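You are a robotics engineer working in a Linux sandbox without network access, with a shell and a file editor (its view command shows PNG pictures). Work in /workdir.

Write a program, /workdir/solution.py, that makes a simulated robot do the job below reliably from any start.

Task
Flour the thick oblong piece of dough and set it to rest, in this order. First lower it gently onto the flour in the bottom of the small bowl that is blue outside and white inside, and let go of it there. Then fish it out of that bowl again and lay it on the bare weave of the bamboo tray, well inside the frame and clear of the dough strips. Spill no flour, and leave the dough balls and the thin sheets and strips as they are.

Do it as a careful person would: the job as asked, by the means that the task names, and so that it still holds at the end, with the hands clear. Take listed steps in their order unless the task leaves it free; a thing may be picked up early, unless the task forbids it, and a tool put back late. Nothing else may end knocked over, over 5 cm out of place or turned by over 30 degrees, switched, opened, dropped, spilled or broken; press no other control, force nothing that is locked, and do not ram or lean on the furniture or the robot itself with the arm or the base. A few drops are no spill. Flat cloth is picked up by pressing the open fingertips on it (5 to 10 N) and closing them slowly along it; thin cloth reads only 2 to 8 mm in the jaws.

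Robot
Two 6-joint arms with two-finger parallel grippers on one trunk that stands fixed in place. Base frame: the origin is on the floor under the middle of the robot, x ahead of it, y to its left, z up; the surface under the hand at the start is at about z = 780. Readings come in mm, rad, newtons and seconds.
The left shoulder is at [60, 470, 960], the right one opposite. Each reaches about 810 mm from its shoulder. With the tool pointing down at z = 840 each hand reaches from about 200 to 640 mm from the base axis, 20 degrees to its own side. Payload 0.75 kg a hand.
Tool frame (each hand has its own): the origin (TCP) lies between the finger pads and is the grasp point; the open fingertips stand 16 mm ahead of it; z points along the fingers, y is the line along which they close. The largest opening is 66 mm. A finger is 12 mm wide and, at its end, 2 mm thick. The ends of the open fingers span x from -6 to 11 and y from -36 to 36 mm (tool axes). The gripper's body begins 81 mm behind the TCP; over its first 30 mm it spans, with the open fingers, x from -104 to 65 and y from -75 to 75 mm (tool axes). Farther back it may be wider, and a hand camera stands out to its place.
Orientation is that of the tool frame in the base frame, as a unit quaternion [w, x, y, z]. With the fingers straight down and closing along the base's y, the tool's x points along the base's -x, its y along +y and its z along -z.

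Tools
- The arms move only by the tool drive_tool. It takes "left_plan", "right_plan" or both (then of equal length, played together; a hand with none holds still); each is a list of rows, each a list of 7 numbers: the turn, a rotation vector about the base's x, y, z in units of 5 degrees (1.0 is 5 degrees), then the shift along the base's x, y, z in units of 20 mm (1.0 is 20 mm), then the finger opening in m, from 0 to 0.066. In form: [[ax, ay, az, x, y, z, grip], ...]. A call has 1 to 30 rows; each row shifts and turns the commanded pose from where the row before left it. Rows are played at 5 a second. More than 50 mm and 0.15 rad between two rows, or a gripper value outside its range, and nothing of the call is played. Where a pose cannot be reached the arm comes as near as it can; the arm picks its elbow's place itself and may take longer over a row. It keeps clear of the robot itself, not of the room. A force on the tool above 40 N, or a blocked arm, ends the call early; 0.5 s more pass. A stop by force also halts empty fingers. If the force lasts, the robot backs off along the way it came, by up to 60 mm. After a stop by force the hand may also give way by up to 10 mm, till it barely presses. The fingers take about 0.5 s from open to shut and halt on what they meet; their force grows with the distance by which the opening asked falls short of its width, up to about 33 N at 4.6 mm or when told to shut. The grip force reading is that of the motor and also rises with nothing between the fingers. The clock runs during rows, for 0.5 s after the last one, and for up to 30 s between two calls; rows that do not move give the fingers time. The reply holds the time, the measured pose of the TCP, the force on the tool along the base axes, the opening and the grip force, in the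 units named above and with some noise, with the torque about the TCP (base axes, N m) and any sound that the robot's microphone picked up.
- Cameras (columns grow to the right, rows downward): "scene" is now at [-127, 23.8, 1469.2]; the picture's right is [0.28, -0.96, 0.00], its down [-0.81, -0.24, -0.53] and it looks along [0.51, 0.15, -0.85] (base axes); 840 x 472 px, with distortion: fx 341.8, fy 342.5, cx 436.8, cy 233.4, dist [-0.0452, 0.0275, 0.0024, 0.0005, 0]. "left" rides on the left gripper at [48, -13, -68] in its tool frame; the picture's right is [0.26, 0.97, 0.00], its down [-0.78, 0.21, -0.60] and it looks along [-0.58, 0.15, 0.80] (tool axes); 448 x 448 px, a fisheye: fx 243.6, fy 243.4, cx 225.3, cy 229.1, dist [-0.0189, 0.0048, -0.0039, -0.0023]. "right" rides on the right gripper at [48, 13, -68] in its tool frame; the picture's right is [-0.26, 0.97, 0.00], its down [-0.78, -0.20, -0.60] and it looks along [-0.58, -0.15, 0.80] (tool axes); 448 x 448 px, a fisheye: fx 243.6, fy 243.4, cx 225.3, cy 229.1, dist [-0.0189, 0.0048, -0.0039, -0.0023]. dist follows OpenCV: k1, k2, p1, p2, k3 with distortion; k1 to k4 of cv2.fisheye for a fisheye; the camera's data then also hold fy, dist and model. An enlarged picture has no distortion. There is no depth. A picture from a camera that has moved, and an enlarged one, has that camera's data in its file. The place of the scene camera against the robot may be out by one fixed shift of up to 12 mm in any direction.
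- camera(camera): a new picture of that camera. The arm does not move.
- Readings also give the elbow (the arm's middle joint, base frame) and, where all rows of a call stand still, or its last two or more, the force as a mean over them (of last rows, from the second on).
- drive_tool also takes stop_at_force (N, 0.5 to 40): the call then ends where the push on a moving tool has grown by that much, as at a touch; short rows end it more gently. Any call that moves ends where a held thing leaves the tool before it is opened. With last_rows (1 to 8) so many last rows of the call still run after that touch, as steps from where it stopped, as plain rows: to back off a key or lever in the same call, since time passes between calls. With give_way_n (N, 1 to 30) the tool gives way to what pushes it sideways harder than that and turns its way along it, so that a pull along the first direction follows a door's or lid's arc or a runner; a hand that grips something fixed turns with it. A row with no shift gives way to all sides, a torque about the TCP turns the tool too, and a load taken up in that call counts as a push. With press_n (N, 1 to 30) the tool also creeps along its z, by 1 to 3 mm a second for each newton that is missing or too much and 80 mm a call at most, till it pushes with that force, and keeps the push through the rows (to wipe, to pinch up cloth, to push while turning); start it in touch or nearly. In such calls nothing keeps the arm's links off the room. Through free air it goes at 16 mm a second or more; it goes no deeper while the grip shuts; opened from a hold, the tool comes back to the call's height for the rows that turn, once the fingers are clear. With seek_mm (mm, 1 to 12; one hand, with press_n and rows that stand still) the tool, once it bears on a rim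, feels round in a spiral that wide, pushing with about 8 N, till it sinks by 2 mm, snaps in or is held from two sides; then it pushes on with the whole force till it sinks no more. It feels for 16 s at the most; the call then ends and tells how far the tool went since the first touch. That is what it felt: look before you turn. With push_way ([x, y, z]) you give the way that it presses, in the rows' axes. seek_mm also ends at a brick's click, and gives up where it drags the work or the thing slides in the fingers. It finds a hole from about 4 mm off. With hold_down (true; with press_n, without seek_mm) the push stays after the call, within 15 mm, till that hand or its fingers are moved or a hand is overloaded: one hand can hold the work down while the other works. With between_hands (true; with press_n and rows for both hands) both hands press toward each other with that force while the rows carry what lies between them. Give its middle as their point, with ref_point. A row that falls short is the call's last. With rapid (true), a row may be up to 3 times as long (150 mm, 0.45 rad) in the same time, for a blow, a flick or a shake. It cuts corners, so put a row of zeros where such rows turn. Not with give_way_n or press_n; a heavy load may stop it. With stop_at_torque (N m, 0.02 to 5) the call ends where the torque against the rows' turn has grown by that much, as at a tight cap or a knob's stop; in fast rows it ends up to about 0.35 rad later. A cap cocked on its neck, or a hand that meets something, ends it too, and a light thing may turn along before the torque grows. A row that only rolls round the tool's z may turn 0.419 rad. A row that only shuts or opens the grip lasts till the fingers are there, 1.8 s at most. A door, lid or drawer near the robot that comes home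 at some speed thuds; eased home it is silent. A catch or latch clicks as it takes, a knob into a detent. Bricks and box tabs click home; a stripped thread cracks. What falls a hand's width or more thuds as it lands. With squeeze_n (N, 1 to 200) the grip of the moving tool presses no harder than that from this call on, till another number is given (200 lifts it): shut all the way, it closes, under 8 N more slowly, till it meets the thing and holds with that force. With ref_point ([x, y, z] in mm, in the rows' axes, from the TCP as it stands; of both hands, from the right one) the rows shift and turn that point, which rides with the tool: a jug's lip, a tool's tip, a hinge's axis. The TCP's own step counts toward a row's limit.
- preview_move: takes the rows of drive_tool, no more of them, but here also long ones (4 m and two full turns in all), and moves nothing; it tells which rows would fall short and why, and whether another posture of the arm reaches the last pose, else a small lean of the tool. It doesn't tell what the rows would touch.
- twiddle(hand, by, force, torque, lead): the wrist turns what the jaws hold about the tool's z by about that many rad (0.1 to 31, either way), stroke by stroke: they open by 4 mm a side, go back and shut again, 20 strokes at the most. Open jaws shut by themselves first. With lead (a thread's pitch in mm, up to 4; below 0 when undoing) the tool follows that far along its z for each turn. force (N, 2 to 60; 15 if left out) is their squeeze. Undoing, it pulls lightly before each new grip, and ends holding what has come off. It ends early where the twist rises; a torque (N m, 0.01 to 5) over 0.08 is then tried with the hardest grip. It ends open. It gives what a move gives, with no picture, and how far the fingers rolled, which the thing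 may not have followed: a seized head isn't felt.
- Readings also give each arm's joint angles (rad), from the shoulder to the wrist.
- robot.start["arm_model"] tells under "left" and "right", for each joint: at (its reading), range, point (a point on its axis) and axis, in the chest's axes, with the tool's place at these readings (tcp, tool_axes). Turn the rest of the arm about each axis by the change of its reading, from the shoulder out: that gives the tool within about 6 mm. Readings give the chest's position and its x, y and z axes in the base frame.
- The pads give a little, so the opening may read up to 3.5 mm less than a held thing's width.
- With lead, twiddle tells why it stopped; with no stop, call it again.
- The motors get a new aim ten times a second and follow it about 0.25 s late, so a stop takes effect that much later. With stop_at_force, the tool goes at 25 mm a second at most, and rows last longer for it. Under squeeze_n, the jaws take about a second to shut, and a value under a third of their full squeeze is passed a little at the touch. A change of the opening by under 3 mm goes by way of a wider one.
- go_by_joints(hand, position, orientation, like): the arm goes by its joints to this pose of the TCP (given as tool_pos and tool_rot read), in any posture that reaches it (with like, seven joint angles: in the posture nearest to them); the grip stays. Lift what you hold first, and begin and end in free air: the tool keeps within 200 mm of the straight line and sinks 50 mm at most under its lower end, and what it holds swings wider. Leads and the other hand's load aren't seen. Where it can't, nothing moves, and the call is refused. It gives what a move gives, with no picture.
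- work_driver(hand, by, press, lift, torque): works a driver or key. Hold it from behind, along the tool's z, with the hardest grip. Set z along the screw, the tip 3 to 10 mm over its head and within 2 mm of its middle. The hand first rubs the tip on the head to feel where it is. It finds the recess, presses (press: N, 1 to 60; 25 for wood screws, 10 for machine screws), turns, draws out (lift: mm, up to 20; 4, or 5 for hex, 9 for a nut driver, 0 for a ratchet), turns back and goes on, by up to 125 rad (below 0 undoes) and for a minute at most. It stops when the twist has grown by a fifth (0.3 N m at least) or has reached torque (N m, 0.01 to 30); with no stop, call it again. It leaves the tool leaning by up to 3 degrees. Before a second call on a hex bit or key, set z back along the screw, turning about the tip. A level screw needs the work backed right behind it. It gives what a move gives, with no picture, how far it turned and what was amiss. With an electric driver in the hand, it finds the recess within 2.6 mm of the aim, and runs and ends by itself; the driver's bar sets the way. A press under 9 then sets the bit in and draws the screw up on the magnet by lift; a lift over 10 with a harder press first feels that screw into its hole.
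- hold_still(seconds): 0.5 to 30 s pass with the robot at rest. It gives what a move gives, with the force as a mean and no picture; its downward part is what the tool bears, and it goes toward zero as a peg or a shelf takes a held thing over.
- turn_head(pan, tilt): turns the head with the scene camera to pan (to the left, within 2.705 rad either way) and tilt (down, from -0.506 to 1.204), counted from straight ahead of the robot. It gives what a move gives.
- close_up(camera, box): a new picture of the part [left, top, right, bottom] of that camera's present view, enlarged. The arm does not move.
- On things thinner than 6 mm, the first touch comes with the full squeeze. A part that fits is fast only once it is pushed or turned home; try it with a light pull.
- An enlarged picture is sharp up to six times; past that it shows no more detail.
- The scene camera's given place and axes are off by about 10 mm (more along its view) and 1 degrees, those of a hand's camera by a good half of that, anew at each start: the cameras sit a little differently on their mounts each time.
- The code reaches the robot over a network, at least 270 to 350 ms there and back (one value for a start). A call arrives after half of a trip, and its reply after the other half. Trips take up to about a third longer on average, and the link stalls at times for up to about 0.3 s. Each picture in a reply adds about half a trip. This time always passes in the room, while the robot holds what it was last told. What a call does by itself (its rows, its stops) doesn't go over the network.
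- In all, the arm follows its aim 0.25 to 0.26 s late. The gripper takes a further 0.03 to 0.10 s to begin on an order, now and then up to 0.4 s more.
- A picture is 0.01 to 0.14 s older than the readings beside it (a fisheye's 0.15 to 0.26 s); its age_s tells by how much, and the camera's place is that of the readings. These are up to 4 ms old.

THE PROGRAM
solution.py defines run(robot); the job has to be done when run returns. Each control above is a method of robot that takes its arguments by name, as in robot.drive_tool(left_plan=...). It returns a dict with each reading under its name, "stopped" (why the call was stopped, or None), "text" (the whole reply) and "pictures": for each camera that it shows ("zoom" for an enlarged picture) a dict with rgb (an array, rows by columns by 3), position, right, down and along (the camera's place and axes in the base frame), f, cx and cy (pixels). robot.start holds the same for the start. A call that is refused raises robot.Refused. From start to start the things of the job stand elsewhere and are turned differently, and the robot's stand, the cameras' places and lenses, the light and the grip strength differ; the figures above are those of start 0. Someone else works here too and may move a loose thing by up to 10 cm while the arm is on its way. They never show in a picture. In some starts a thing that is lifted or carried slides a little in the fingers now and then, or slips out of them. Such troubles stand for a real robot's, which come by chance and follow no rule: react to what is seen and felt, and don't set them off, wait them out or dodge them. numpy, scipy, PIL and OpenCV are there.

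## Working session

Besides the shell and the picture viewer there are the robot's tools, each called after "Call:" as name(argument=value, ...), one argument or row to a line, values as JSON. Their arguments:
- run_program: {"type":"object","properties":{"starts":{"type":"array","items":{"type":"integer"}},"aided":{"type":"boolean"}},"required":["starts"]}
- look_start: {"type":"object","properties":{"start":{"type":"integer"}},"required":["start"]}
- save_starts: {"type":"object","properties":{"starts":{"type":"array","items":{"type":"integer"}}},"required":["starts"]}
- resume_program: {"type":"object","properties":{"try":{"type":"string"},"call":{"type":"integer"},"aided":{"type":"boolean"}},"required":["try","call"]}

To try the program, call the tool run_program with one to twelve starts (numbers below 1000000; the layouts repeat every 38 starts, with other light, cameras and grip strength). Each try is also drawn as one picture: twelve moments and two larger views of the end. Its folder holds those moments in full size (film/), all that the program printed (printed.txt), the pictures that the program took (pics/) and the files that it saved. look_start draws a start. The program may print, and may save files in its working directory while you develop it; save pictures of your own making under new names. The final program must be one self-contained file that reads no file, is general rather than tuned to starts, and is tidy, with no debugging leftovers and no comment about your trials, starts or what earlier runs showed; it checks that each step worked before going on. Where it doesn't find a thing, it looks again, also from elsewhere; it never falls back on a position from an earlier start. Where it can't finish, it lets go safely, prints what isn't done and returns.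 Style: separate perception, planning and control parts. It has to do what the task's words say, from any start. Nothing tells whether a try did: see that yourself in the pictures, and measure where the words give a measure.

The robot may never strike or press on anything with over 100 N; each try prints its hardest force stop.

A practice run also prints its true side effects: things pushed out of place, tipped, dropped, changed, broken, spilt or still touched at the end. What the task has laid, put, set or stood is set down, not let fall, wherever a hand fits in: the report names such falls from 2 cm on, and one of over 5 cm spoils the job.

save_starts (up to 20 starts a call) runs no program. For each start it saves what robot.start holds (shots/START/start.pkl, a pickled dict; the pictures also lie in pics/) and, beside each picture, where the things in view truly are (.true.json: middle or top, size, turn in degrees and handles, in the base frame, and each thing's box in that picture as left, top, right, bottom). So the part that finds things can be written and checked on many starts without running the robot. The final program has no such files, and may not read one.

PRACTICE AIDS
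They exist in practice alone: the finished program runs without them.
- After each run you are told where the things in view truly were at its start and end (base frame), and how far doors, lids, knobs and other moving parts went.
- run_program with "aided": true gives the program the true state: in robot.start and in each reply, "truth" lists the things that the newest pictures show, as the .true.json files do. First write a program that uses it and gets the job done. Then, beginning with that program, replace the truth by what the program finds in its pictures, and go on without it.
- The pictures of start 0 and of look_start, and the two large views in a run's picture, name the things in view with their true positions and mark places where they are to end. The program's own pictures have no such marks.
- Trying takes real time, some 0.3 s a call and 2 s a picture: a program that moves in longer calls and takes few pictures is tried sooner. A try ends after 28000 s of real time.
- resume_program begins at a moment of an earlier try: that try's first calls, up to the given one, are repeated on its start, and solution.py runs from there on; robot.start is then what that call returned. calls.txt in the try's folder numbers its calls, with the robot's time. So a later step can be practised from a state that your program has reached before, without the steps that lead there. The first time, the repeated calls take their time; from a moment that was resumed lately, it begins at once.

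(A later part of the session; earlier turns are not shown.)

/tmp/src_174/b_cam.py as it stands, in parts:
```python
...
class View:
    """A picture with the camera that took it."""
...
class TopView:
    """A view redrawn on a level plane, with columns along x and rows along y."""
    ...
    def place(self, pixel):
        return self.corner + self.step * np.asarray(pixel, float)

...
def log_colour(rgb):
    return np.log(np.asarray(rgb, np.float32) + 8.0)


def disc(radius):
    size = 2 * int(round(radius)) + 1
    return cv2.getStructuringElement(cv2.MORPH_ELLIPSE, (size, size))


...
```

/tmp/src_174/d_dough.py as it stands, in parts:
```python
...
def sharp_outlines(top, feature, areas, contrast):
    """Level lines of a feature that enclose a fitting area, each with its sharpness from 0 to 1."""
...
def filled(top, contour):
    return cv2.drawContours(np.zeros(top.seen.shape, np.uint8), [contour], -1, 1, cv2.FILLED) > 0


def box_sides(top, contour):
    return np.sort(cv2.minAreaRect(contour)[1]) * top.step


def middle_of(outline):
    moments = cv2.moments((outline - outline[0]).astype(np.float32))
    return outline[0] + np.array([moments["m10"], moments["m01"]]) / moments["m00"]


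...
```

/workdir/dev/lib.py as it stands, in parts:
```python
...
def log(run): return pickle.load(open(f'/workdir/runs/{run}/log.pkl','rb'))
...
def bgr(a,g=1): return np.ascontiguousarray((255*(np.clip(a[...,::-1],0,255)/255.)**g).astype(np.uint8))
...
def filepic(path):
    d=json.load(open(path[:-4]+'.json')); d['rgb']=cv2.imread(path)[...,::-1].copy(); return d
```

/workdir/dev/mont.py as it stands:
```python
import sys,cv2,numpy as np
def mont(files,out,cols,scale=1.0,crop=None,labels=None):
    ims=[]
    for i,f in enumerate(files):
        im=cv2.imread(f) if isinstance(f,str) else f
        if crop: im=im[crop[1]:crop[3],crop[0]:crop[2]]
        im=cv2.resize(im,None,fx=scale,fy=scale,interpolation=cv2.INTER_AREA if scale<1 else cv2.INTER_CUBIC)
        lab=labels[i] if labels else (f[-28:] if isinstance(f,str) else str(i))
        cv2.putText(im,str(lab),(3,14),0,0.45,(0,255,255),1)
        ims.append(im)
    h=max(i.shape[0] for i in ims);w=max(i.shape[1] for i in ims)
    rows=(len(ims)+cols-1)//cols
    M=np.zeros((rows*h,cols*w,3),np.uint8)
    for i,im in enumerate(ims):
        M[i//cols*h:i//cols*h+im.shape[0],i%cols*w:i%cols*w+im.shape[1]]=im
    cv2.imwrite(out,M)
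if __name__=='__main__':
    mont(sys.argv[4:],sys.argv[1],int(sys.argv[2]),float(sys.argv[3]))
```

```bash
cd /workdir/dev; python - <<'E'
from lib import *
R=pickle.load(open('/tmp/cc.pkl','rb')); print(len(R))
F=[]
for f,c in R:
    if not len(c): print('none',f); continue
    b=c[c[:,0].argmax()]; r,g,bl=b[3:6]
    if b[0]<0.55 or g-bl<0.2 or g-r>0.06 or g-r<-0.11: print(f[14:],b[:3],'g-r %.2f g-b %.2f G %.0f'%(g-r,g-bl,np.exp(g)))
    o=c[np.linalg.norm(c[:,1:3]-b[1:3],axis=1)>40]
    while len(o):
        k=o[o[:,0].argmax()]; F.append(k); o=o[np.linalg.norm(o[:,1:3]-k[1:3],axis=1)>40]
F=np.array(F); F=F[F[:,0]>0.36]; reach=np.minimum(np.linalg.norm(F[:,1:3]-[60,470],axis=1),np.linalg.norm(F[:,1:3]-[60,-470],axis=1))
F=F[reach<760]; print(len(F))
from scipy.cluster.hierarchy import fclusterdata
X=np.c_[F[:,1:3]/80,(F[:,4]-F[:,3])*4,(F[:,4]-F[:,5])*4]
cl=fclusterdata(X,1.0,'distance')
for k in np.unique(cl):
    G=F[cl==k]; gr=G[:,4]-G[:,3]; gb=G[:,4]-G[:,5]
    print(len(G),'max %.2f'%G[:,0].max(),G[:,1:3].mean(0).round(),'g-r %.2f..%.2f g-b %.2f..%.2f G %.0f..%.0f area %.0f'%(gr.min(),gr.max(),gb.min(),gb.max(),np.exp(G[:,4].min()),np.exp(G[:,4].max()),G[:,6].mean()))
E
```

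```text
428
010_start28/pics/049_zoom.png [  0.52 493.78  88.06] g-r 0.15 g-b -0.03 G 112
057_start24/pics/138_zoom.png [  0.44 376.52 169.73] g-r -0.07 g-b 0.27 G 191
057_start24/pics/151_zoom.png [  0.55 398.09 119.46] g-r -0.03 g-b 0.11 G 251
062_start20/pics/138_zoom.png [  0.69 665.72 350.67] g-r -0.13 g-b 0.48 G 176
062_start21/pics/158_zoom.png [  0.66 586.81 371.53] g-r -0.13 g-b 0.50 G 176
085_start223/pics/111_zoom.png [  0.48 378.86 144.5 ] g-r 0.01 g-b 0.15 G 216
066_start227/pics/006_zoom.png [   0.83  435.58 -208.62] g-r 0.06 g-b 0.35 G 239
096_start294/pics/006_zoom.png [   0.83  467.82 -197.48] g-r 0.06 g-b 0.33 G 246
142_start1045/pics/006_zoom.png [   0.82  489.62 -250.87] g-r 0.00 g-b 0.17 G 262
158_start1067/pics/166_zoom.png [  0.69 607.4  480.23] g-r -0.13 g-b 0.55 G 181
171_start1128/pics/006_zoom.png [   0.82  419.45 -226.3 ] g-r -0.12 g-b 0.35 G 221
171_start1128/pics/183_zoom.png [  0.67 684.66 418.9 ] g-r -0.13 g-b 0.39 G 207
174_start1149/pics/006_zoom.png [   0.82  413.73 -252.03] g-r -0.19 g-b 0.49 G 208
174_start1149/pics/064_zoom.png [   0.82  413.09 -253.57] g-r -0.19 g-b 0.49 G 207
1776
2 max 0.38 [149. 478.] g-r 0.48..0.51 g-b 0.57..0.64 G 43..44 area 2489
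79 max 0.42 [166. 489.] g-r -0.15..0.10 g-b -0.04..0.13 G 76..132 area 4493
37 max 0.49 [ 250. -328.] g-r 0.16..0.30 g-b 0.27..0.45 G 92..138 area 3309
3 max 0.45 [188.  51.] g-r 0.14..0.16 g-b 0.19..0.21 G 102..118 area 3011
4 max 0.55 [ 246. -123.] g-r -0.64..-0.38 g-b 0.16..0.26 G 31..42 area 3210
29 max 0.43 [ 444. -280.] g-r -0.41..-0.28 g-b 0.25..0.37 G 39..55 area 2605
81 max 0.51 [410. -91.] g-r -0.52..-0.20 g-b 0.16..0.37 G 38..57 area 2889
2 max 0.42 [ 473. -201.] g-r 0.41..0.41 g-b 0.38..0.38 G 156..157 area 3825
1 max 0.38 [ 461. -188.] g-r 0.06..0.06 g-b 0.34..0.34 G 198..198 area 2096
109 max 0.60 [ 403. -372.] g-r 0.58..0.85 g-b 0.93..1.14 G 54..85 area 3648
5 max 0.36 [ 453. -355.] g-r -0.02..0.11 g-b 0.51..0.64 G 49..58 area 1993
4 max 0.37 [ 467. -349.] g-r 0.28..0.41 g-b 0.83..0.87 G 50..55 area 2202
3 max 0.37 [551.  38.] g-r 0.01..0.04 g-b 0.12..0.15 G 77..81 area 5255
4 max 0.45 [378. 218.] g-r 0.09..0.10 g-b 0.27..0.27 G 249..254 area 2606
88 max 0.54 [486. 151.] g-r 0.02..0.26 g-b 0.08..0.26 G 46..211 area 3035
95 max 0.38 [323. 332.] g-r -0.33..0.03 g-b 0.10..0.44 G 42..80 area 2959
2 max 0.38 [311.  47.] g-r 0.03..0.03 g-b 0.31..0.31 G 235..235 area 2494
17 max 0.39 [243. 110.] g-r -0.36..-0.19 g-b 0.20..0.47 G 31..59 area 2763
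229 max 0.56 [635.  -5.] g-r -0.14..0.17 g-b 0.12..0.71 G 51..263 area 2222
3 max 0.46 [664. 642.] g-r -0.31..-0.23 g-b 0.19..0.21 G 38..49 area 2462
977 max 0.58 [655. 410.] g-r -0.48..-0.00 g-b 0.27..0.60 G 74..199 area 3123
1 max 0.37 [592. 727.] g-r -0.12..-0.12 g-b 0.39..0.39 G 22..22 area 2326
1 max 0.48 [386. -46.] g-r 0.13..0.13 g-b 0.06..0.06 G 46..46 area 2134
```

```bash
cd /workdir; cat src/c_bowl.py; sed -n '84,200p' src/b_cam.py
```

```text
# ======================================================================
# Perception: the bowl
# ======================================================================

Rim = namedtuple("Rim", "middle points")
Sighting = namedtuple("Sighting", "picture lines middle")    # with the lines of sight to the rim, in camera axes


def bowl_candidates(view, centre, half):
    """Middles of pale discs as large as the bowl's rim, the clearest first."""
    top = TopView(view, centre, np.asarray(half) + 100.0, RIM_Z, 3.0)
    pale = cv2.GaussianBlur(log_colour(top.rgb.min(-1)), (0, 0), 0.8)
    score, count = np.zeros(pale.shape), np.zeros(pale.shape)
    for angle in np.arange(32) * np.pi / 16:
        shifts = [-np.round(direction(angle)[::-1] * (RIM_RADIUS + d) / top.step).astype(int) for d in (-11, 11)]
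        inner, outer = (np.roll(pale, shift, (0, 1)) for shift in shifts)
        seen = np.roll(top.seen, shifts[0], (0, 1)) & np.roll(top.seen, shifts[1], (0, 1))
        score += seen * np.clip(inner - outer, -0.6, 0.6) / 0.6
        count += seen
    score /= np.maximum(count, 8)
    peaks = np.argwhere((score == ndimage.maximum_filter(score, 21)) & (score > 0.55))
    middles = []
    for row, column in sorted(peaks, key=lambda p: -score[tuple(p)]):
        near = np.linalg.norm(top.xy - top.xy[row, column], axis=-1) < 30
        middle = top.xy[near & (score > score[row, column] - 0.05)].mean(0)
        if all(np.linalg.norm(middle - other) > 30 for other in middles):
            middles.append(middle)
    return middles


def fit_circle(points, middle, radius, scatter):
    def misses(circle):
        return np.linalg.norm(points - circle[:2], axis=1) - circle[2]

    fit = least_squares(misses, np.r_[middle, radius], loss="cauchy", f_scale=scatter)
    return fit.x[:2], fit.x[2], fit.fun


def trace_rim(view, middle):
    """The rim's middle and points on it, or None unless such a circle shows wherever the view is clear."""
    spokes = direction(np.arange(120) * np.pi / 60).T
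    radius = RIM_RADIUS
    for span in (16.0, 6.0):
        radii = radius + np.arange(-span, span, 0.25)
        rgb, seen = view.sample(at_height(middle + spokes[:, None] * radii[:, None], RIM_Z))
        seen = ndimage.minimum_filter1d(seen, 13, axis=1)
        fall = -ndimage.gaussian_filter1d(rgb[..., 0], 3.0, axis=1, order=1) * seen
        strength = fall.max(1)
        good = strength > max(1.0, 0.2 * np.percentile(strength, 90))
        if good.sum() < 15:
            return None
        points = (middle + spokes * radii[fall.argmax(1), None])[good]
        middle, radius, misses = fit_circle(points, middle, radius, span / 8)
    points = points[np.abs(misses) < 2.0]
    if len(points) < max(22, 0.7 * seen[:, len(radii) // 2].sum()) or abs(radius - RIM_RADIUS) > 10:
        return None
    return Rim(middle, at_height(points, RIM_Z))


def is_blue_outside(view, middle):
    angles = bearing(view.position[:2] - middle) + np.linspace(-0.7, 0.7, 20)
    spots = middle + direction(angles).T[:, None] * (RIM_RADIUS + np.arange(0.0, 14.0))[:, None]
    colour = log_colour(view.sample(at_height(spots, RIM_Z))[0])
    return np.median((colour[..., 2] - colour[..., 0]).max(1)) > 0.15


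def find_rims(view, centre, half):
    return filter(None, (trace_rim(view, middle) for middle in bowl_candidates(view, centre, half)))


def find_rim(view, near):
    """The bowl's rim in a view from above, or None."""
    return max(find_rims(view, near, 110.0), key=lambda rim: len(rim.points), default=None)


def find_bowl(view, centre, half):
    """The middle of the blue and white bowl in a view from the side, or None."""
    return next((rim.middle for rim in find_rims(view, centre, half)
                 if len(rim.points) > 80 and is_blue_outside(view, rim.middle)), None)


def fit_hand_error(camera, shoulder, sightings, middle):
    """The hand's error that makes one level circle of all sightings of the rim, its middle and the misfit."""
    poses = [camera.read_pose(sighting.picture) for sighting in sightings]

    def misses(values):
        error, parts = HandError(shoulder, values), []
        for pose, sighting in zip(poses, sightings):
            position, axes = camera.pose(*error.to_true(*pose))
            lines = sighting.lines @ axes.T
            points = position + lines * (RIM_Z - position[2]) / lines[:, 2:]
            parts.append(np.linalg.norm(points[:, :2] - values[4:], axis=1) - RIM_RADIUS)
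        return np.concatenate(parts)

    fit = least_squares(misses, np.r_[np.zeros(4), middle], loss="soft_l1", f_scale=0.4)
    return HandError(shoulder, fit.x), fit.x[4:], np.sqrt(np.mean(fit.fun ** 2))


def log_colour(rgb):
    return np.log(np.asarray(rgb, np.float32) + 8.0)


def disc(radius):
    size = 2 * int(round(radius)) + 1
    return cv2.getStructuringElement(cv2.MORPH_ELLIPSE, (size, size))


class HandCamera:
    """A hand's camera. It learns its true mount from the outline of the fingers."""

    # The outline of a finger near its tip, in the tool's axes; y counts outwards from the pad.
    OUTLINE = np.array([[11.4, 17.8, -18.0], [5.4, 0.1, 16.0], [-5.4, 0.1, 16.3], [-26.6, 6.0, -42.0]])
    # Rough bodies that hide the room from the camera.
    FINGER_TIP = [(x, y, z) for xs, ys, z in (((-6, 6), (0, 3), 17), ((-24, 14), (4, 25), -32))
                  for x in xs for y in ys]
    FINGER_BASE = [(x, y, z) for x in (-31, 15) for y in (4, 30) for z in (-32, -75)]
    LOAD = at_height(direction(np.arange(12) * np.pi / 6).T * (19, 28) + (27, 0), TIPS[2])
    FIELD = 1.0          # half angle of the useful part of the fisheye

    def __init__(self, picture, tcp, axes):
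        self.lens = View(picture)
        self.given_place = axes.T @ (self.lens.position - tcp)
        self.given_axes = axes.T @ self.lens.axes
        self.error = np.zeros(6)         # shift, then turn in degrees, in the tool's axes

    def _mount(self, error):
        return self.given_place + error[:3], rotation(np.radians(error[3:])) @ self.given_axes

    def _pixels(self, points, error):
        place, axes = self._mount(error)
        return self.lens.pixels((points - place) @ axes)

    @staticmethod
    def _both_fingers(points, gap):
        points = np.asarray(points, float) + [0.0, gap / 2, 0.0]
        return np.array([points, points * [1, -1, 1]])

    def _contrast(self, images, error, shifts, width):
        """Mean contrast across the fingers' outline, for each further shift of the mount."""
        jumps = []
        for image, gap in images:
            corners = self._both_fingers(self.OUTLINE, gap)
            for edge, count in enumerate((14, 6, 20)):
                part = np.linspace(0.08, 0.92, count)[:, None]
                points = corners[:, edge, None] * (1 - part) + corners[:, edge + 1, None] * part
                pixels = self._pixels(points - shifts[:, None, None], error)
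                across = np.gradient(pixels, axis=2)[..., ::-1] * [1, -1]
                across *= width / np.linalg.norm(across, axis=-1, keepdims=True)
                sides = [lookup(image, (pixels + s * across).reshape(len(shifts), -1, 2)) for s in (1, -1)]
                jumps.append(np.abs(sides[0] - sides[1]).mean(-1))
        jumps = np.concatenate(jumps, 1)
        return (jumps / (jumps + 0.4)).mean(1)

    def calibrate(self, shots):
        """Fits the mount to pictures that show the fingers before something pale."""
        images = [(cv2.GaussianBlur(log_colour(shot.picture["rgb"]), (0, 0), 0.8), shot.gap) for shot in shots]
        steps = np.arange(-16.0, 16.1, 1.6)
        shifts = np.stack(np.meshgrid(steps, steps, steps), -1).reshape(-1, 3)
        shifts = shifts[np.linalg.norm(shifts, axis=1) < 19]
        best = shifts[np.argsort(-self._contrast(images, np.zeros(6), shifts, 3.0))[:3]]

        def cost(error):
            return 0.002 * np.sum(error[3:] ** 2) - self._contrast(images, error, np.zeros((1, 3)), 1.3)[0]

        fits = [minimize(cost, np.r_[shift, 0, 0, 0], method="L-BFGS-B", options={"eps": 0.05, "maxiter": 15})
                for shift in best]
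        self.error = min(fits, key=lambda fit: fit.fun).x

    def read_pose(self, picture):
        """The fingertips and the tool's axes as they were read with a picture."""
        position, axes = camera_pose(picture)
        axes = axes @ self.given_axes.T
        return position + axes @ (TIPS - self.given_place), axes

    def pose(self, tips, axes):
        """The camera's place and axes for a pose of the fingertips."""
        place, turn = self._mount(self.error)
        return tips + axes @ (place - TIPS), axes @ turn

    def clear_pixels(self, view, gap, loaded):
        """Where a plain or enlarged picture shows the room rather than the hand and its load."""
        clear = np.zeros(self.lens.clear.shape, np.uint8)
        cv2.circle(clear, tuple(int(c) for c in self.lens.centre), int(self.FIELD * self.lens.focal[0]), 1, -1)
        bodies = [*self._both_fingers(self.FINGER_TIP, gap), *self._both_fingers(self.FINGER_BASE, gap)]
        for points in bodies + [self.LOAD] * loaded:
            points = ((points[:, None] + points[None]) / 2).reshape(-1, 3)
            cv2.fillConvexPoly(clear, cv2.convexHull(self._pixels(points, self.error).astype(np.int32)), 0)
        clear = cv2.erode(clear, disc(2))
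        if view.fisheye:
            return clear
        lines = at_height((np.dstack(np.indices(view.clear.shape)[::-1]) - view.centre) / view.focal, 1.0)
        return lookup(clear, self.lens.pixels(lines))


class HandError:
    """How a hand truly lies against its readings: a tilt that swings with the arm, and a height."""

    def __init__(self, shoulder, values=(0.0, 0.0, 0.0, 0.0)):
        self.shoulder = shoulder
        self.tilt, self.lift = np.radians(values[:3]), values[3] * UP

    def _turn(self, tips):
        return rotation(rotation(UP * bearing(tips - self.shoulder)) @ self.tilt)

    def to_true(self, tips, axes):
        return tips + self.lift, self._turn(tips) @ axes

    def to_read(self, tips, axes):
        return tips - self.lift, self._turn(tips).T @ axes
```

```bash
cd /workdir/dev; tail -12 wrap.py | cut -c1-250; cat tops.py | head -20; python - <<'E'
from lib import *
R=pickle.load(open('/tmp/cc.pkl','rb'))
ims=[];lab=[];n=0
for f,c in R:
    b=c[c[:,0].argmax()]
    o=c[np.linalg.norm(c[:,1:3]-b[1:3],axis=1)>40]
    reach=np.minimum(np.linalg.norm(o[:,1:3]-[60,470],axis=1),np.linalg.norm(o[:,1:3]-[60,-470],axis=1))
    o=o[(o[:,0]>0.45)&(reach<750)&(o[:,4]>np.log(60))&(o[:,4]-o[:,3]>-0.32)]
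    if len(o):
        k=o[o[:,0].argmax()]; n+=1; ims.append((k[0],f,k))
print(n,len(R)); ims.sort(key=lambda x:-x[0]); out=[]
for s,f,k in ims[::max(1,len(ims)//36)][:36]:
    v=View(filepic(f)); out.append(bgr(TopView(v,k[1:3],70,789,1.).rgb)); lab.append('%.2f %.2f %.0f'%(s,k[4]-k[3],np.exp(k[4])))
mont(out,'/tmp/m.png',9,1,labels=lab)
E
```

```text
    r=_fb(view,bowl); t=TopView(view,bowl,74.,802.,1.); t.rgb=np.clip(t.rgb+.5,0,255).astype(np.uint8); d=dict(t.__dict__); d.pop('xy'); _tops.append((len(_log)-1,d,'bowl',r and r[0])); return r
_view=Arm.view
def _v(self,shot,*a):
    shot.picture['dbg']=dict(mount=self.camera.error,err=np.r_[np.degrees(self.error.tilt),self.error.lift[2]],gap=shot.gap,loaded=shot.loaded); return _view(self,shot,*a)
Arm.view=_v
_run=run
def run(robot):
    _log.append(('start',{},robot.start))
    try: _run(robot)
    except Exception: print(traceback.format_exc())
    finally:
        pickle.dump(_log,open('log.pkl','wb')); pickle.dump(_tops,open('tops.pkl','wb')); print('\n'*3000)
# tops.py cols run[:i,j] ...
from lib import *
ims=[];lab=[]
for a in sys.argv[2:]:
    r,_,ix=a.partition(':'); r=r.replace('s','_start'); ix=[int(v) for v in ix.split('-')] if ix else (0,9999)
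    for i,t,k,res in pickle.load(open(f'/workdir/runs/{r}/tops.pkl','rb')):
        if not ix[0]<=i<=ix[1] or t['step']==2.0: continue
        im=bgr(t['rgb']*(0.6+0.4*t['seen'][...,None])); g=190/im.shape[0]; im=cv2.resize(im,(190,190),interpolation=cv2.INTER_AREA)
        if res is not None: cv2.polylines(im,[((res-t['corner'])/t['step']*g).astype(np.int32)],True,(0,0,255))
        ims.append(im); lab.append(f'{r[9:]} {i}')
mont(ims,'/tmp/m.png',int(sys.argv[1]),1,labels=lab);print('ok',len(ims))
281 428
```

View /tmp/m.png

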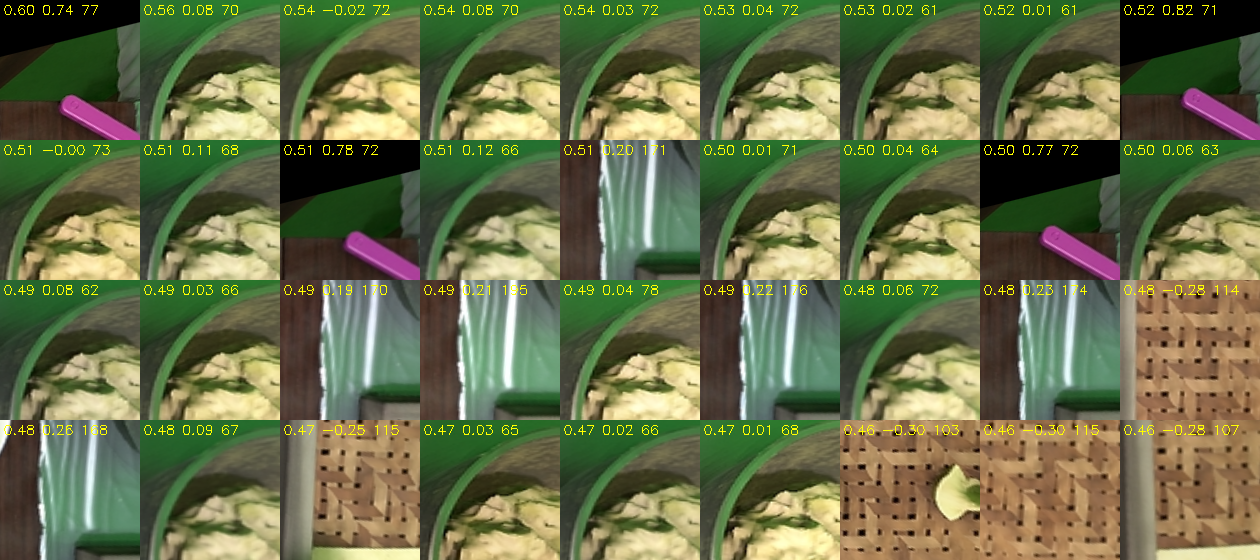

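```bash
cd /workdir/dev; sed -n 55,84p ../src/b_cam.py; cat > cc2.py <<'E'
from lib import *
from multiprocessing import Pool
import os
def cands(top):
    rgb = cv2.GaussianBlur(top.rgb, (0, 0), 1.2); colour = log_colour(rgb)
    yellow = np.minimum(rgb[..., 0], rgb[..., 1]) - rgb[..., 2]; unlike_wood = colour[..., 1] - 0.75 * colour[..., 0]
    for k,(feature, contrast) in enumerate(((np.sqrt(rgb[..., 1]), 0.5), (yellow, 8.0), (unlike_wood, 0.04))):
        for contour, sharpness in sharp_outlines(top, feature, (1800, 5600), contrast):
            width, length = box_sides(top, contour); area = cv2.contourArea(contour) * top.step ** 2
            if width < 38 or length > 120 or area < 0.4 * width * length or sharpness<0.3: continue
            m=filled(top, contour); ring=(cv2.dilate(m.astype(np.uint8),disc(12/top.step))>0)&~m&top.seen
            yield [sharpness*min(1,area/2500),*middle_of(top.place(contour[:,0])),*np.median(colour[m], axis=0),area,k,*np.median(colour[ring], axis=0)]
def mk(d):
    t=TopView.__new__(TopView); t.__dict__.update(d); t.rgb=t.rgb.astype(np.float32); return t
def one(d):
    out=[]
    T=[x for x in pickle.load(open(d+'/tops.pkl','rb')) if x[2]!='bowl' and x[3] is not None]
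    S=[x for x in T if x[1]['step']==2.0]; H=[x for x in T if x[1]['step']!=2.0]
    for i,t,a,res in S[1:2]+S[2:3]+S[3:][-1:]+H:
        out.append((d[14:],i,t['step']==2.0,middle_of(res),a,np.array(list(cands(mk(t)))).reshape(-1,11)))
    return out
if __name__=='__main__':
    D={d.split('start')[-1]:d for d in sorted(glob.glob('/workdir/runs/*_start*')) if os.path.exists(d+'/tops.pkl') and int(d[14:17])>=60}
    cv2.setNumThreads(1); print(len(D))
    pickle.dump(sum(Pool().map(one,list(D.values())),[]),open('/tmp/cc2.pkl','wb'))
E
time timeout 570 python cc2.py
```

```text
        pixels = self.project(points)
        return lookup(self.rgb, pixels), lookup(self.clear, pixels) > 0.99


def lookup(image, pixels):
    """Interpolated values of an image at a two-dimensional array of pixels."""
    pixels = pixels.astype(np.float32)
    return cv2.remap(np.asarray(image, np.float32), pixels[..., 0], pixels[..., 1], cv2.INTER_LINEAR)


class TopView:
    """A view redrawn on a level plane, with columns along x and rows along y."""

    def __init__(self, view, centre, half, z, step):
        self.step = step
        self.corner = np.asarray(centre, float)[:2] - np.asarray(half, float)
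        xs, ys = (np.arange(0, 2 * h, step) for h in np.broadcast_to(half, 2))
        self.xy = np.stack(np.meshgrid(xs, ys), -1) + self.corner
        self.rgb, self.seen = view.sample(at_height(self.xy, z))

    def place(self, pixel):
        return self.corner + self.step * np.asarray(pixel, float)

    def pixel(self, xy):
        return (np.asarray(xy, float) - self.corner) / self.step

    def mask(self, outline):
        corners = np.round(self.pixel(outline)).astype(np.int32)
        return cv2.fillPoly(np.zeros(self.seen.shape, np.uint8), [corners], 1) > 0

131
real	2m8.162s
user	4m3.994s
sys	0m3.303s
```

```bash
cd /workdir/dev; cat > cc3.py <<'E'
from lib import *
R=pickle.load(open('/tmp/cc2.pkl','rb'))
def feats(c): return dict(score=c[:,0],gr=c[:,4]-c[:,3],gb=c[:,4]-c[:,5],rb=c[:,3]-c[:,5],yel=(c[:,3]+c[:,4])/2-c[:,5],dG=c[:,4]-c[:,9],dR=c[:,3]-c[:,8],G=np.exp(c[:,4]))
for scene in (True,False):
    T=[];F=[];nm=[];fn=[]
    for r,i,s,mid,a,c in R:
        if s!=scene: continue
        near=np.linalg.norm(c[:,1:3]-mid,axis=1)
        t=c[near<2]
        if len(t): T.append(t[t[:,0].argmax()]); nm.append((r,i))
        ok=np.array([np.linalg.norm(p-np.array(a[1]),axis=1).min()<a[2] for p in c[:,1:3]],bool)
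        f=c[(near>40)&(c[:,0]>a[0])&ok&(c[:,4]-c[:,9]>0.25)]
        F+=list(f); fn+=[(r,i)]*len(f)
    T=np.array(T);F=np.array(F).reshape(-1,11); print('scene' if scene else 'hand',len(T),len(F))
    for k,v in feats(T).items(): print('  ',k,np.percentile(v,[0,.5,2,50,98,99.5,100]),nm[v.argmin()], '| false',np.percentile(feats(F)[k],[0,5,50,95,100]) if len(F) else '')
    f=feats(F); m=(f['rb']>-0.02)&(f['G']>60)
    for j in np.flatnonzero(m)[np.argsort(-F[m,0])][:14]: print('     ',fn[j],F[j,1:3].round(),{k:round(float(v[j]),2) for k,v in f.items()})
    print(m.sum())
E
python cc3.py
```

```text
scene 300 41
   score [0.53 0.59 0.64 0.81 0.83 0.83 0.84] ('062_start27', 117) | false [0.45 0.46 0.49 0.53 0.54]
   gr [-0.14 -0.13 -0.1  -0.03  0.03  0.05  0.06] ('062_start21', 130) | false [-0.02  0.13  0.21  0.7   0.8 ]
   gb [0.2  0.25 0.27 0.39 0.5  0.51 0.51] ('165_start1083', 17) | false [0.1  0.12 0.34 1.   1.05]
   rb [0.2  0.25 0.27 0.42 0.58 0.6  0.64] ('165_start1083', 17) | false [-0.1  -0.03  0.12  0.3   0.41]
   yel [0.2  0.25 0.28 0.41 0.54 0.55 0.57] ('165_start1083', 17) | false [0.   0.05 0.23 0.63 0.68]
   dG [0.32 0.43 0.47 1.29 1.52 1.53 1.53] ('062_start21', 130) | false [0.25 0.25 0.72 0.81 0.82]
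   dR [0.14 0.23 0.25 1.07 1.32 1.34 1.34] ('062_start21', 130) | false [-0.64 -0.47  0.52  0.6   0.61]
   G [169.47 172.72 180.89 220.95 261.69 261.85 262.  ] ('062_start21', 95) | false [ 70.31  76.95 132.7  177.95 205.91]
      ('165_start1097', 147) [ 413. -396.] {'score': 0.54, 'gr': 0.74, 'gb': 1.05, 'rb': 0.31, 'yel': 0.68, 'dG': 0.25, 'dR': -0.47, 'G': 76.95}
      ('062_start27', 48) [480. 128.] {'score': 0.53, 'gr': 0.12, 'gb': 0.12, 'rb': -0.01, 'yel': 0.05, 'dG': 0.31, 'dR': 0.33, 'G': 177.95}
      ('124_start348', 54) [ 396. -368.] {'score': 0.52, 'gr': 0.7, 'gb': 1.0, 'rb': 0.3, 'yel': 0.65, 'dG': 0.25, 'dR': -0.64, 'G': 72.06}
      ('134_start360', 106) [486. 160.] {'score': 0.52, 'gr': 0.17, 'gb': 0.16, 'rb': -0.01, 'yel': 0.08, 'dG': 0.26, 'dR': 0.28, 'G': 177.27}
      ('165_start1105', 51) [ 415. -377.] {'score': 0.51, 'gr': 0.8, 'gb': 1.03, 'rb': 0.23, 'yel': 0.63, 'dG': 0.25, 'dR': -0.56, 'G': 70.31}
      ('062_start27', 147) [473. 165.] {'score': 0.51, 'gr': 0.13, 'gb': 0.13, 'rb': -0.01, 'yel': 0.06, 'dG': 0.31, 'dR': 0.31, 'G': 177.56}
      ('062_start27', 117) [473. 165.] {'score': 0.51, 'gr': 0.14, 'gb': 0.12, 'rb': -0.01, 'yel': 0.06, 'dG': 0.3, 'dR': 0.3, 'G': 176.9}
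      ('165_start1102', 146) [ 248. -359.] {'score': 0.49, 'gr': 0.21, 'gb': 0.34, 'rb': 0.13, 'yel': 0.24, 'dG': 0.77, 'dR': 0.58, 'G': 131.45}
      ('165_start1102', 58) [ 251. -348.] {'score': 0.49, 'gr': 0.21, 'gb': 0.34, 'rb': 0.13, 'yel': 0.24, 'dG': 0.75, 'dR': 0.55, 'G': 131.87}
      ('165_start1102', 17) [ 251. -348.] {'score': 0.49, 'gr': 0.21, 'gb': 0.34, 'rb': 0.13, 'yel': 0.24, 'dG': 0.74, 'dR': 0.56, 'G': 131.95}
      ('165_start1102', 146) [ 248. -358.] {'score': 0.49, 'gr': 0.21, 'gb': 0.34, 'rb': 0.13, 'yel': 0.24, 'dG': 0.74, 'dR': 0.56, 'G': 132.1}
      ('108_start304', 50) [482. 207.] {'score': 0.49, 'gr': 0.13, 'gb': 0.2, 'rb': 0.07, 'yel': 0.13, 'dG': 0.26, 'dR': 0.25, 'G': 178.06}
      ('075_start228', 17) [ 243. -336.] {'score': 0.49, 'gr': 0.22, 'gb': 0.34, 'rb': 0.12, 'yel': 0.23, 'dG': 0.76, 'dR': 0.56, 'G': 123.32}
      ('165_start1102', 17) [ 251. -349.] {'score': 0.49, 'gr': 0.21, 'gb': 0.34, 'rb': 0.13, 'yel': 0.24, 'dG': 0.77, 'dR': 0.6, 'G': 131.29}
36
hand 973 8
   score [0.56 0.6  0.69 0.78 0.82 0.82 0.83] ('096_start280', 152) | false [0.35 0.36 0.4  0.43 0.43]
   gr [-0.12 -0.09 -0.06 -0.    0.11  0.13  0.16] ('157_start1057', 21) | false [-0.19 -0.1   0.08  0.15  0.19]
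   gb [0.   0.   0.03 0.29 0.67 0.71 0.76] ('171_start1039', 19) | false [-0.02  0.05  0.17  0.25  0.29]
   rb [-0.    0.    0.03  0.29  0.6   0.66  0.68] ('116_start310', 21) | false [0.09 0.09 0.1  0.15 0.17]
   yel [0.   0.   0.03 0.29 0.63 0.68 0.71] ('171_start1039', 19) | false [0.08 0.1  0.13 0.17 0.19]
   dG [0.5  0.55 1.07 1.42 1.84 1.96 2.1 ] ('096_start294', 104) | false [0.54 0.56 1.26 1.27 1.27]
   dR [0.26 0.34 0.75 1.19 1.75 1.88 2.09] ('096_start280', 152) | false [0.28 0.43 0.71 0.77 0.78]
   G [113.76 128.6  145.66 247.   262.7  262.72 262.73] ('165_start1105', 71) | false [ 79.63  94.64 125.3  138.05 143.96]
      ('171_start1139', 71) [ 228. -122.] {'score': 0.43, 'gr': 0.08, 'gb': 0.18, 'rb': 0.1, 'yel': 0.14, 'dG': 1.26, 'dR': 0.71, 'G': 124.4}
      ('171_start1139', 71) [ 228. -122.] {'score': 0.43, 'gr': 0.08, 'gb': 0.18, 'rb': 0.09, 'yel': 0.14, 'dG': 1.27, 'dR': 0.71, 'G': 124.98}
      ('061_start91', 88) [ 454. -383.] {'score': 0.42, 'gr': 0.19, 'gb': 0.29, 'rb': 0.1, 'yel': 0.19, 'dG': 0.58, 'dR': 0.28, 'G': 143.96}
      ('171_start1139', 71) [ 228. -122.] {'score': 0.41, 'gr': 0.08, 'gb': 0.17, 'rb': 0.09, 'yel': 0.13, 'dG': 1.27, 'dR': 0.7, 'G': 125.63}
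      ('171_start1139', 71) [ 228. -122.] {'score': 0.39, 'gr': 0.08, 'gb': 0.17, 'rb': 0.1, 'yel': 0.13, 'dG': 1.27, 'dR': 0.71, 'G': 126.33}
      ('171_start1139', 71) [ 229. -122.] {'score': 0.39, 'gr': 0.08, 'gb': 0.18, 'rb': 0.1, 'yel': 0.14, 'dG': 1.26, 'dR': 0.76, 'G': 122.52}
      ('165_start1083', 112) [230. 104.] {'score': 0.37, 'gr': -0.19, 'gb': -0.02, 'rb': 0.17, 'yel': 0.08, 'dG': 0.54, 'dR': 0.78, 'G': 79.63}
      ('171_start1139', 71) [ 229. -122.] {'score': 0.35, 'gr': 0.07, 'gb': 0.17, 'rb': 0.09, 'yel': 0.13, 'dG': 1.27, 'dR': 0.71, 'G': 127.09}
8
```

```bash
cd /workdir; ls src dev | head -120; cat src/d_dough.py
```

```text
dev:
aim.py
allp.py
arm0.py
bp.py
build.sh
bw.py
cams.py
cc.py
cc2.py
cc3.py
cr.py
cx.py
dr.py
e1.py
e2.py
e3.py
e4.py
ed.py
fc.py
fin.py
flour.py
fm.py
fr.py
fs.py
fs2.py
geo.py
gf.py
gp.py
gq.py
hf.py
hx.py
hz.py
jx.py
kin.py
lg.py
lg.sh
lib.py
list.py
lz.sh
mkf.py
mkpairs.py
mkrep.py
mkx.py
mky.py
mock.py
mont.py
mt.py
o1.py
peek.py
pre.py
probe.py
px.py
pz.py
rep.sh
rp.py
rpl.py
rx.py
ry.py
seq.py
sh.py
sl.sh
sq.py
t1.py
t10.py
t11.py
t12.py
t13.py
t14.py
t15.py
t16.py
t17.py
t18.py
t19.py
t2.py
t20.py
t21.py
t3.py
t4.py
t5.py
t6.py
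t7.py
t8.py
t9.py
t_.py
td.py
tg.py
tops.py
wrap.py
x1.py
x10.py
x11.py
x12.py
x13.py
x2.py
x3.py
x4.py
x5.py
x6.py
x7.py
x8.py
x9.py
x_base.py
xh.py
y_base.py
zf.py
zs.py

src:
a_head.py
b_cam.py
c_bowl.py
d_dough.py
e_scene.py
f_plan.py
g_arm.py
h_skills.py
i_job.py


# ======================================================================
# Perception: the dough, the tray and the table
# ======================================================================

Dough = namedtuple("Dough", "outline bowl")     # with the middle of the bowl that it lies in, or None

GLARE = 225.0        # colours this bright may be washed out


def warmth(rgb):
    """Redness against blue and green, weighed so that shade hardly changes it."""
    return log_colour(rgb) @ np.array([1.7, -0.7, -1.0], np.float32)


def sharp_outlines(top, feature, areas, contrast):
    """Level lines of a feature that enclose a fitting area, each with its sharpness from 0 to 1."""
    steepness = np.hypot(*np.gradient(feature))
    steepness = steepness / (steepness + contrast)
    in_sight = cv2.erode(top.seen.astype(np.uint8), disc(3), borderValue=0) > 0
    if not in_sight.any():
        return
    for level in np.linspace(*np.percentile(feature[in_sight], [1, 99.9]), 24)[1:-1]:
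        mask = cv2.morphologyEx(((feature > level) & top.seen).astype(np.uint8), cv2.MORPH_OPEN, disc(2))
        for contour in cv2.findContours(mask, cv2.RETR_LIST, cv2.CHAIN_APPROX_NONE)[0]:
            if areas[0] < cv2.contourArea(contour) * top.step ** 2 < areas[1]:
                columns, rows = contour[:, 0].T
                sharpness = np.where(in_sight[rows, columns], steepness[rows, columns], 0.3)
                yield contour, float(np.sort(sharpness)[:len(rows) * 2 // 3].mean())


def filled(top, contour):
    return cv2.drawContours(np.zeros(top.seen.shape, np.uint8), [contour], -1, 1, cv2.FILLED) > 0


def box_sides(top, contour):
    return np.sort(cv2.minAreaRect(contour)[1]) * top.step


def middle_of(outline):
    moments = cv2.moments((outline - outline[0]).astype(np.float32))
    return outline[0] + np.array([moments["m10"], moments["m01"]]) / moments["m00"]


def dough_candidates(top):
    """Scores and outlines of pale yellow patches as large as the dough, flat or pinched."""
    rgb = cv2.GaussianBlur(top.rgb, (0, 0), 1.2)
    colour = log_colour(rgb)
    yellow = np.minimum(rgb[..., 0], rgb[..., 1]) - rgb[..., 2]
    unlike_wood = colour[..., 1] - 0.75 * colour[..., 0]
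    for feature, contrast in ((np.sqrt(rgb[..., 1]), 0.5), (yellow, 8.0), (unlike_wood, 0.04)):
        for contour, sharpness in sharp_outlines(top, feature, (1800, 5600), contrast):
            width, length = box_sides(top, contour)
            area = cv2.contourArea(contour) * top.step ** 2
            if width < 38 or length > 120 or area < 0.4 * width * length:
                continue
            red, green, blue = np.median(colour[filled(top, contour)], axis=0)
            yellowish = green - blue > 0.08 and red - blue > 0.05 and green - red > -0.15 and green > np.log(60)
            if yellowish or min(red, green) > log_colour(GLARE):
                yield sharpness * min(1.0, area / 2500), top.place(contour[:, 0])


def find_dough(top, least, centres, radius):
    """The dough on open ground near one of the centres, or None if nothing scores that much."""
    found = [(score, Dough(outline, None)) for score, outline in dough_candidates(top)
             if score > least and np.linalg.norm(middle_of(outline) - centres, axis=1).min() < radius]
    return max(found, key=lambda item: item[0], default=(0.0, None))[1]


def find_dough_in_bowl(view, bowl):
    """What is yellower than the bowl's wall, or None. Parts in glaring light may be missing."""
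    top = TopView(view, bowl, RIM_RADIUS, BOWL_Z, 1.0)
    at_rim = top.xy + (view.position[:2] - top.xy) * (RIM_Z - BOWL_Z) / (view.position[2] - BOWL_Z)
    inside = top.seen & (np.linalg.norm(at_rim - bowl, axis=-1) < RIM_RADIUS - 8)
    radius = np.linalg.norm(top.xy - bowl, axis=-1)
    bottom, wall = inside & (radius < 55), inside & (radius > 55) & (radius < RIM_RADIUS - 6)
    if bottom.sum() < 2000 or wall.sum() < 300:
        return None
    feature = warmth(cv2.GaussianBlur(top.rgb, (0, 0), 1.0))
    plain, yellowest = np.percentile(feature[wall], 85), np.percentile(feature[bottom], 97)
    mask = (bottom & (feature > plain + max(0.07, 0.22 * (yellowest - plain)))).astype(np.uint8)
    mask = cv2.morphologyEx(cv2.morphologyEx(mask, cv2.MORPH_OPEN, disc(2)), cv2.MORPH_CLOSE, disc(4))
    contours = cv2.findContours(mask, cv2.RETR_EXTERNAL, cv2.CHAIN_APPROX_NONE)[0]
    contour = max(contours, key=cv2.contourArea, default=None)
    if contour is None or np.sum(mask[filled(top, contour)]) < 500 or yellowest - plain < 0.15:
        return None
    return Dough(top.place(contour[:, 0]), bowl)


def find_weave(top):
    """The outline of the tray's bare weave, which leaves out the frame and the strips, or None."""
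    rgb = cv2.GaussianBlur(top.rgb, (0, 0), 2.0)
    found = []
    for contour, sharpness in sharp_outlines(top, warmth(rgb), (70000, 160000), 0.04):
        width, length = box_sides(top, contour)
        pale = np.median(rgb[filled(top, contour), 0]) > np.median(rgb[top.seen, 0])
        if pale and 280 < width < 380 and 300 < length < 460:
            found.append((sharpness, top.place(contour[:, 0])))
    return max(found, key=lambda item: item[0], default=(0.0, None))[1]


def bare_table(top):
    """Where the dark wood of the table shows."""
    green = cv2.GaussianBlur(top.rgb[..., 1], (0, 0), 2.0)
    front = top.seen & (np.abs(top.xy - TABLE_FRONT) < (80, 300)).all(-1)
    return top.seen & (green < 1.6 * np.median(green[front]) + 8)


def lies_as_before(before, now, outline):
    """Whether the weave shows the same pattern in two views, where the arm does not hide it."""
    tops = [TopView(view, middle_of(outline), 220.0, WEAVE_Z, 2.0) for view in (before, now)]
    a, b = (ndimage.gaussian_laplace(log_colour(top.rgb[..., 0]), 1.5) for top in tops)
    ab, aa, bb = (ndimage.gaussian_filter(product, 8.0) for product in (a * b, a * a, b * b))
    inside = ndimage.binary_erosion(tops[0].mask(outline), iterations=10)
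    return np.mean((ab > 0.6 * np.sqrt(aa * bb))[inside]) > 0.2


def strand_pattern(view, centre, half):
    """The weave's light and dark strands from above, without the evenly spaced holes between them."""
    top = TopView(view, centre, half, WEAVE_Z, 2.0)
    shade = cv2.morphologyEx(cv2.GaussianBlur(log_colour(top.rgb[..., 0]), (0, 0), 0.7), cv2.MORPH_CLOSE, disc(2))
    detail = cv2.GaussianBlur(shade, (0, 0), 1.0) - cv2.GaussianBlur(shade, (0, 0), 2.0)
    return np.tanh(100 * detail) * ndimage.binary_erosion(top.seen, iterations=3)


def find_spot(view, other, place):
    """Where a view shows the spot of the weave that the other shows at the place, or None if that is unclear."""
    spot, around = strand_pattern(other, place, 110.0), strand_pattern(view, place, 180.0)
    warps = [cv2.getRotationMatrix2D((len(spot) / 2,) * 2, degrees, scale)
             for degrees in np.linspace(-6.0, 6.0, 9) for scale in np.linspace(0.9, 1.1, 11)]
    patterns = (cv2.warpAffine(spot, warp, spot.shape) for warp in warps)
    match = np.max([cv2.matchTemplate(around, pattern, cv2.TM_CCORR) for pattern in patterns], axis=0).ravel()
    places = grid(place, 70.0, 2.0)
    best = places[match.argmax()]
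    return best if match.max() > 1.35 * match[np.linalg.norm(places - best, axis=1) > 12].max() else None


def depth_inside(outline, points):
    """How far each point lies inside an outline; negative outside."""
    polygon = cv2.approxPolyDP(outline.astype(np.float32), 1.5, True)
    return np.array([cv2.pointPolygonTest(polygon, (float(x), float(y)), True) for x, y in points])
```

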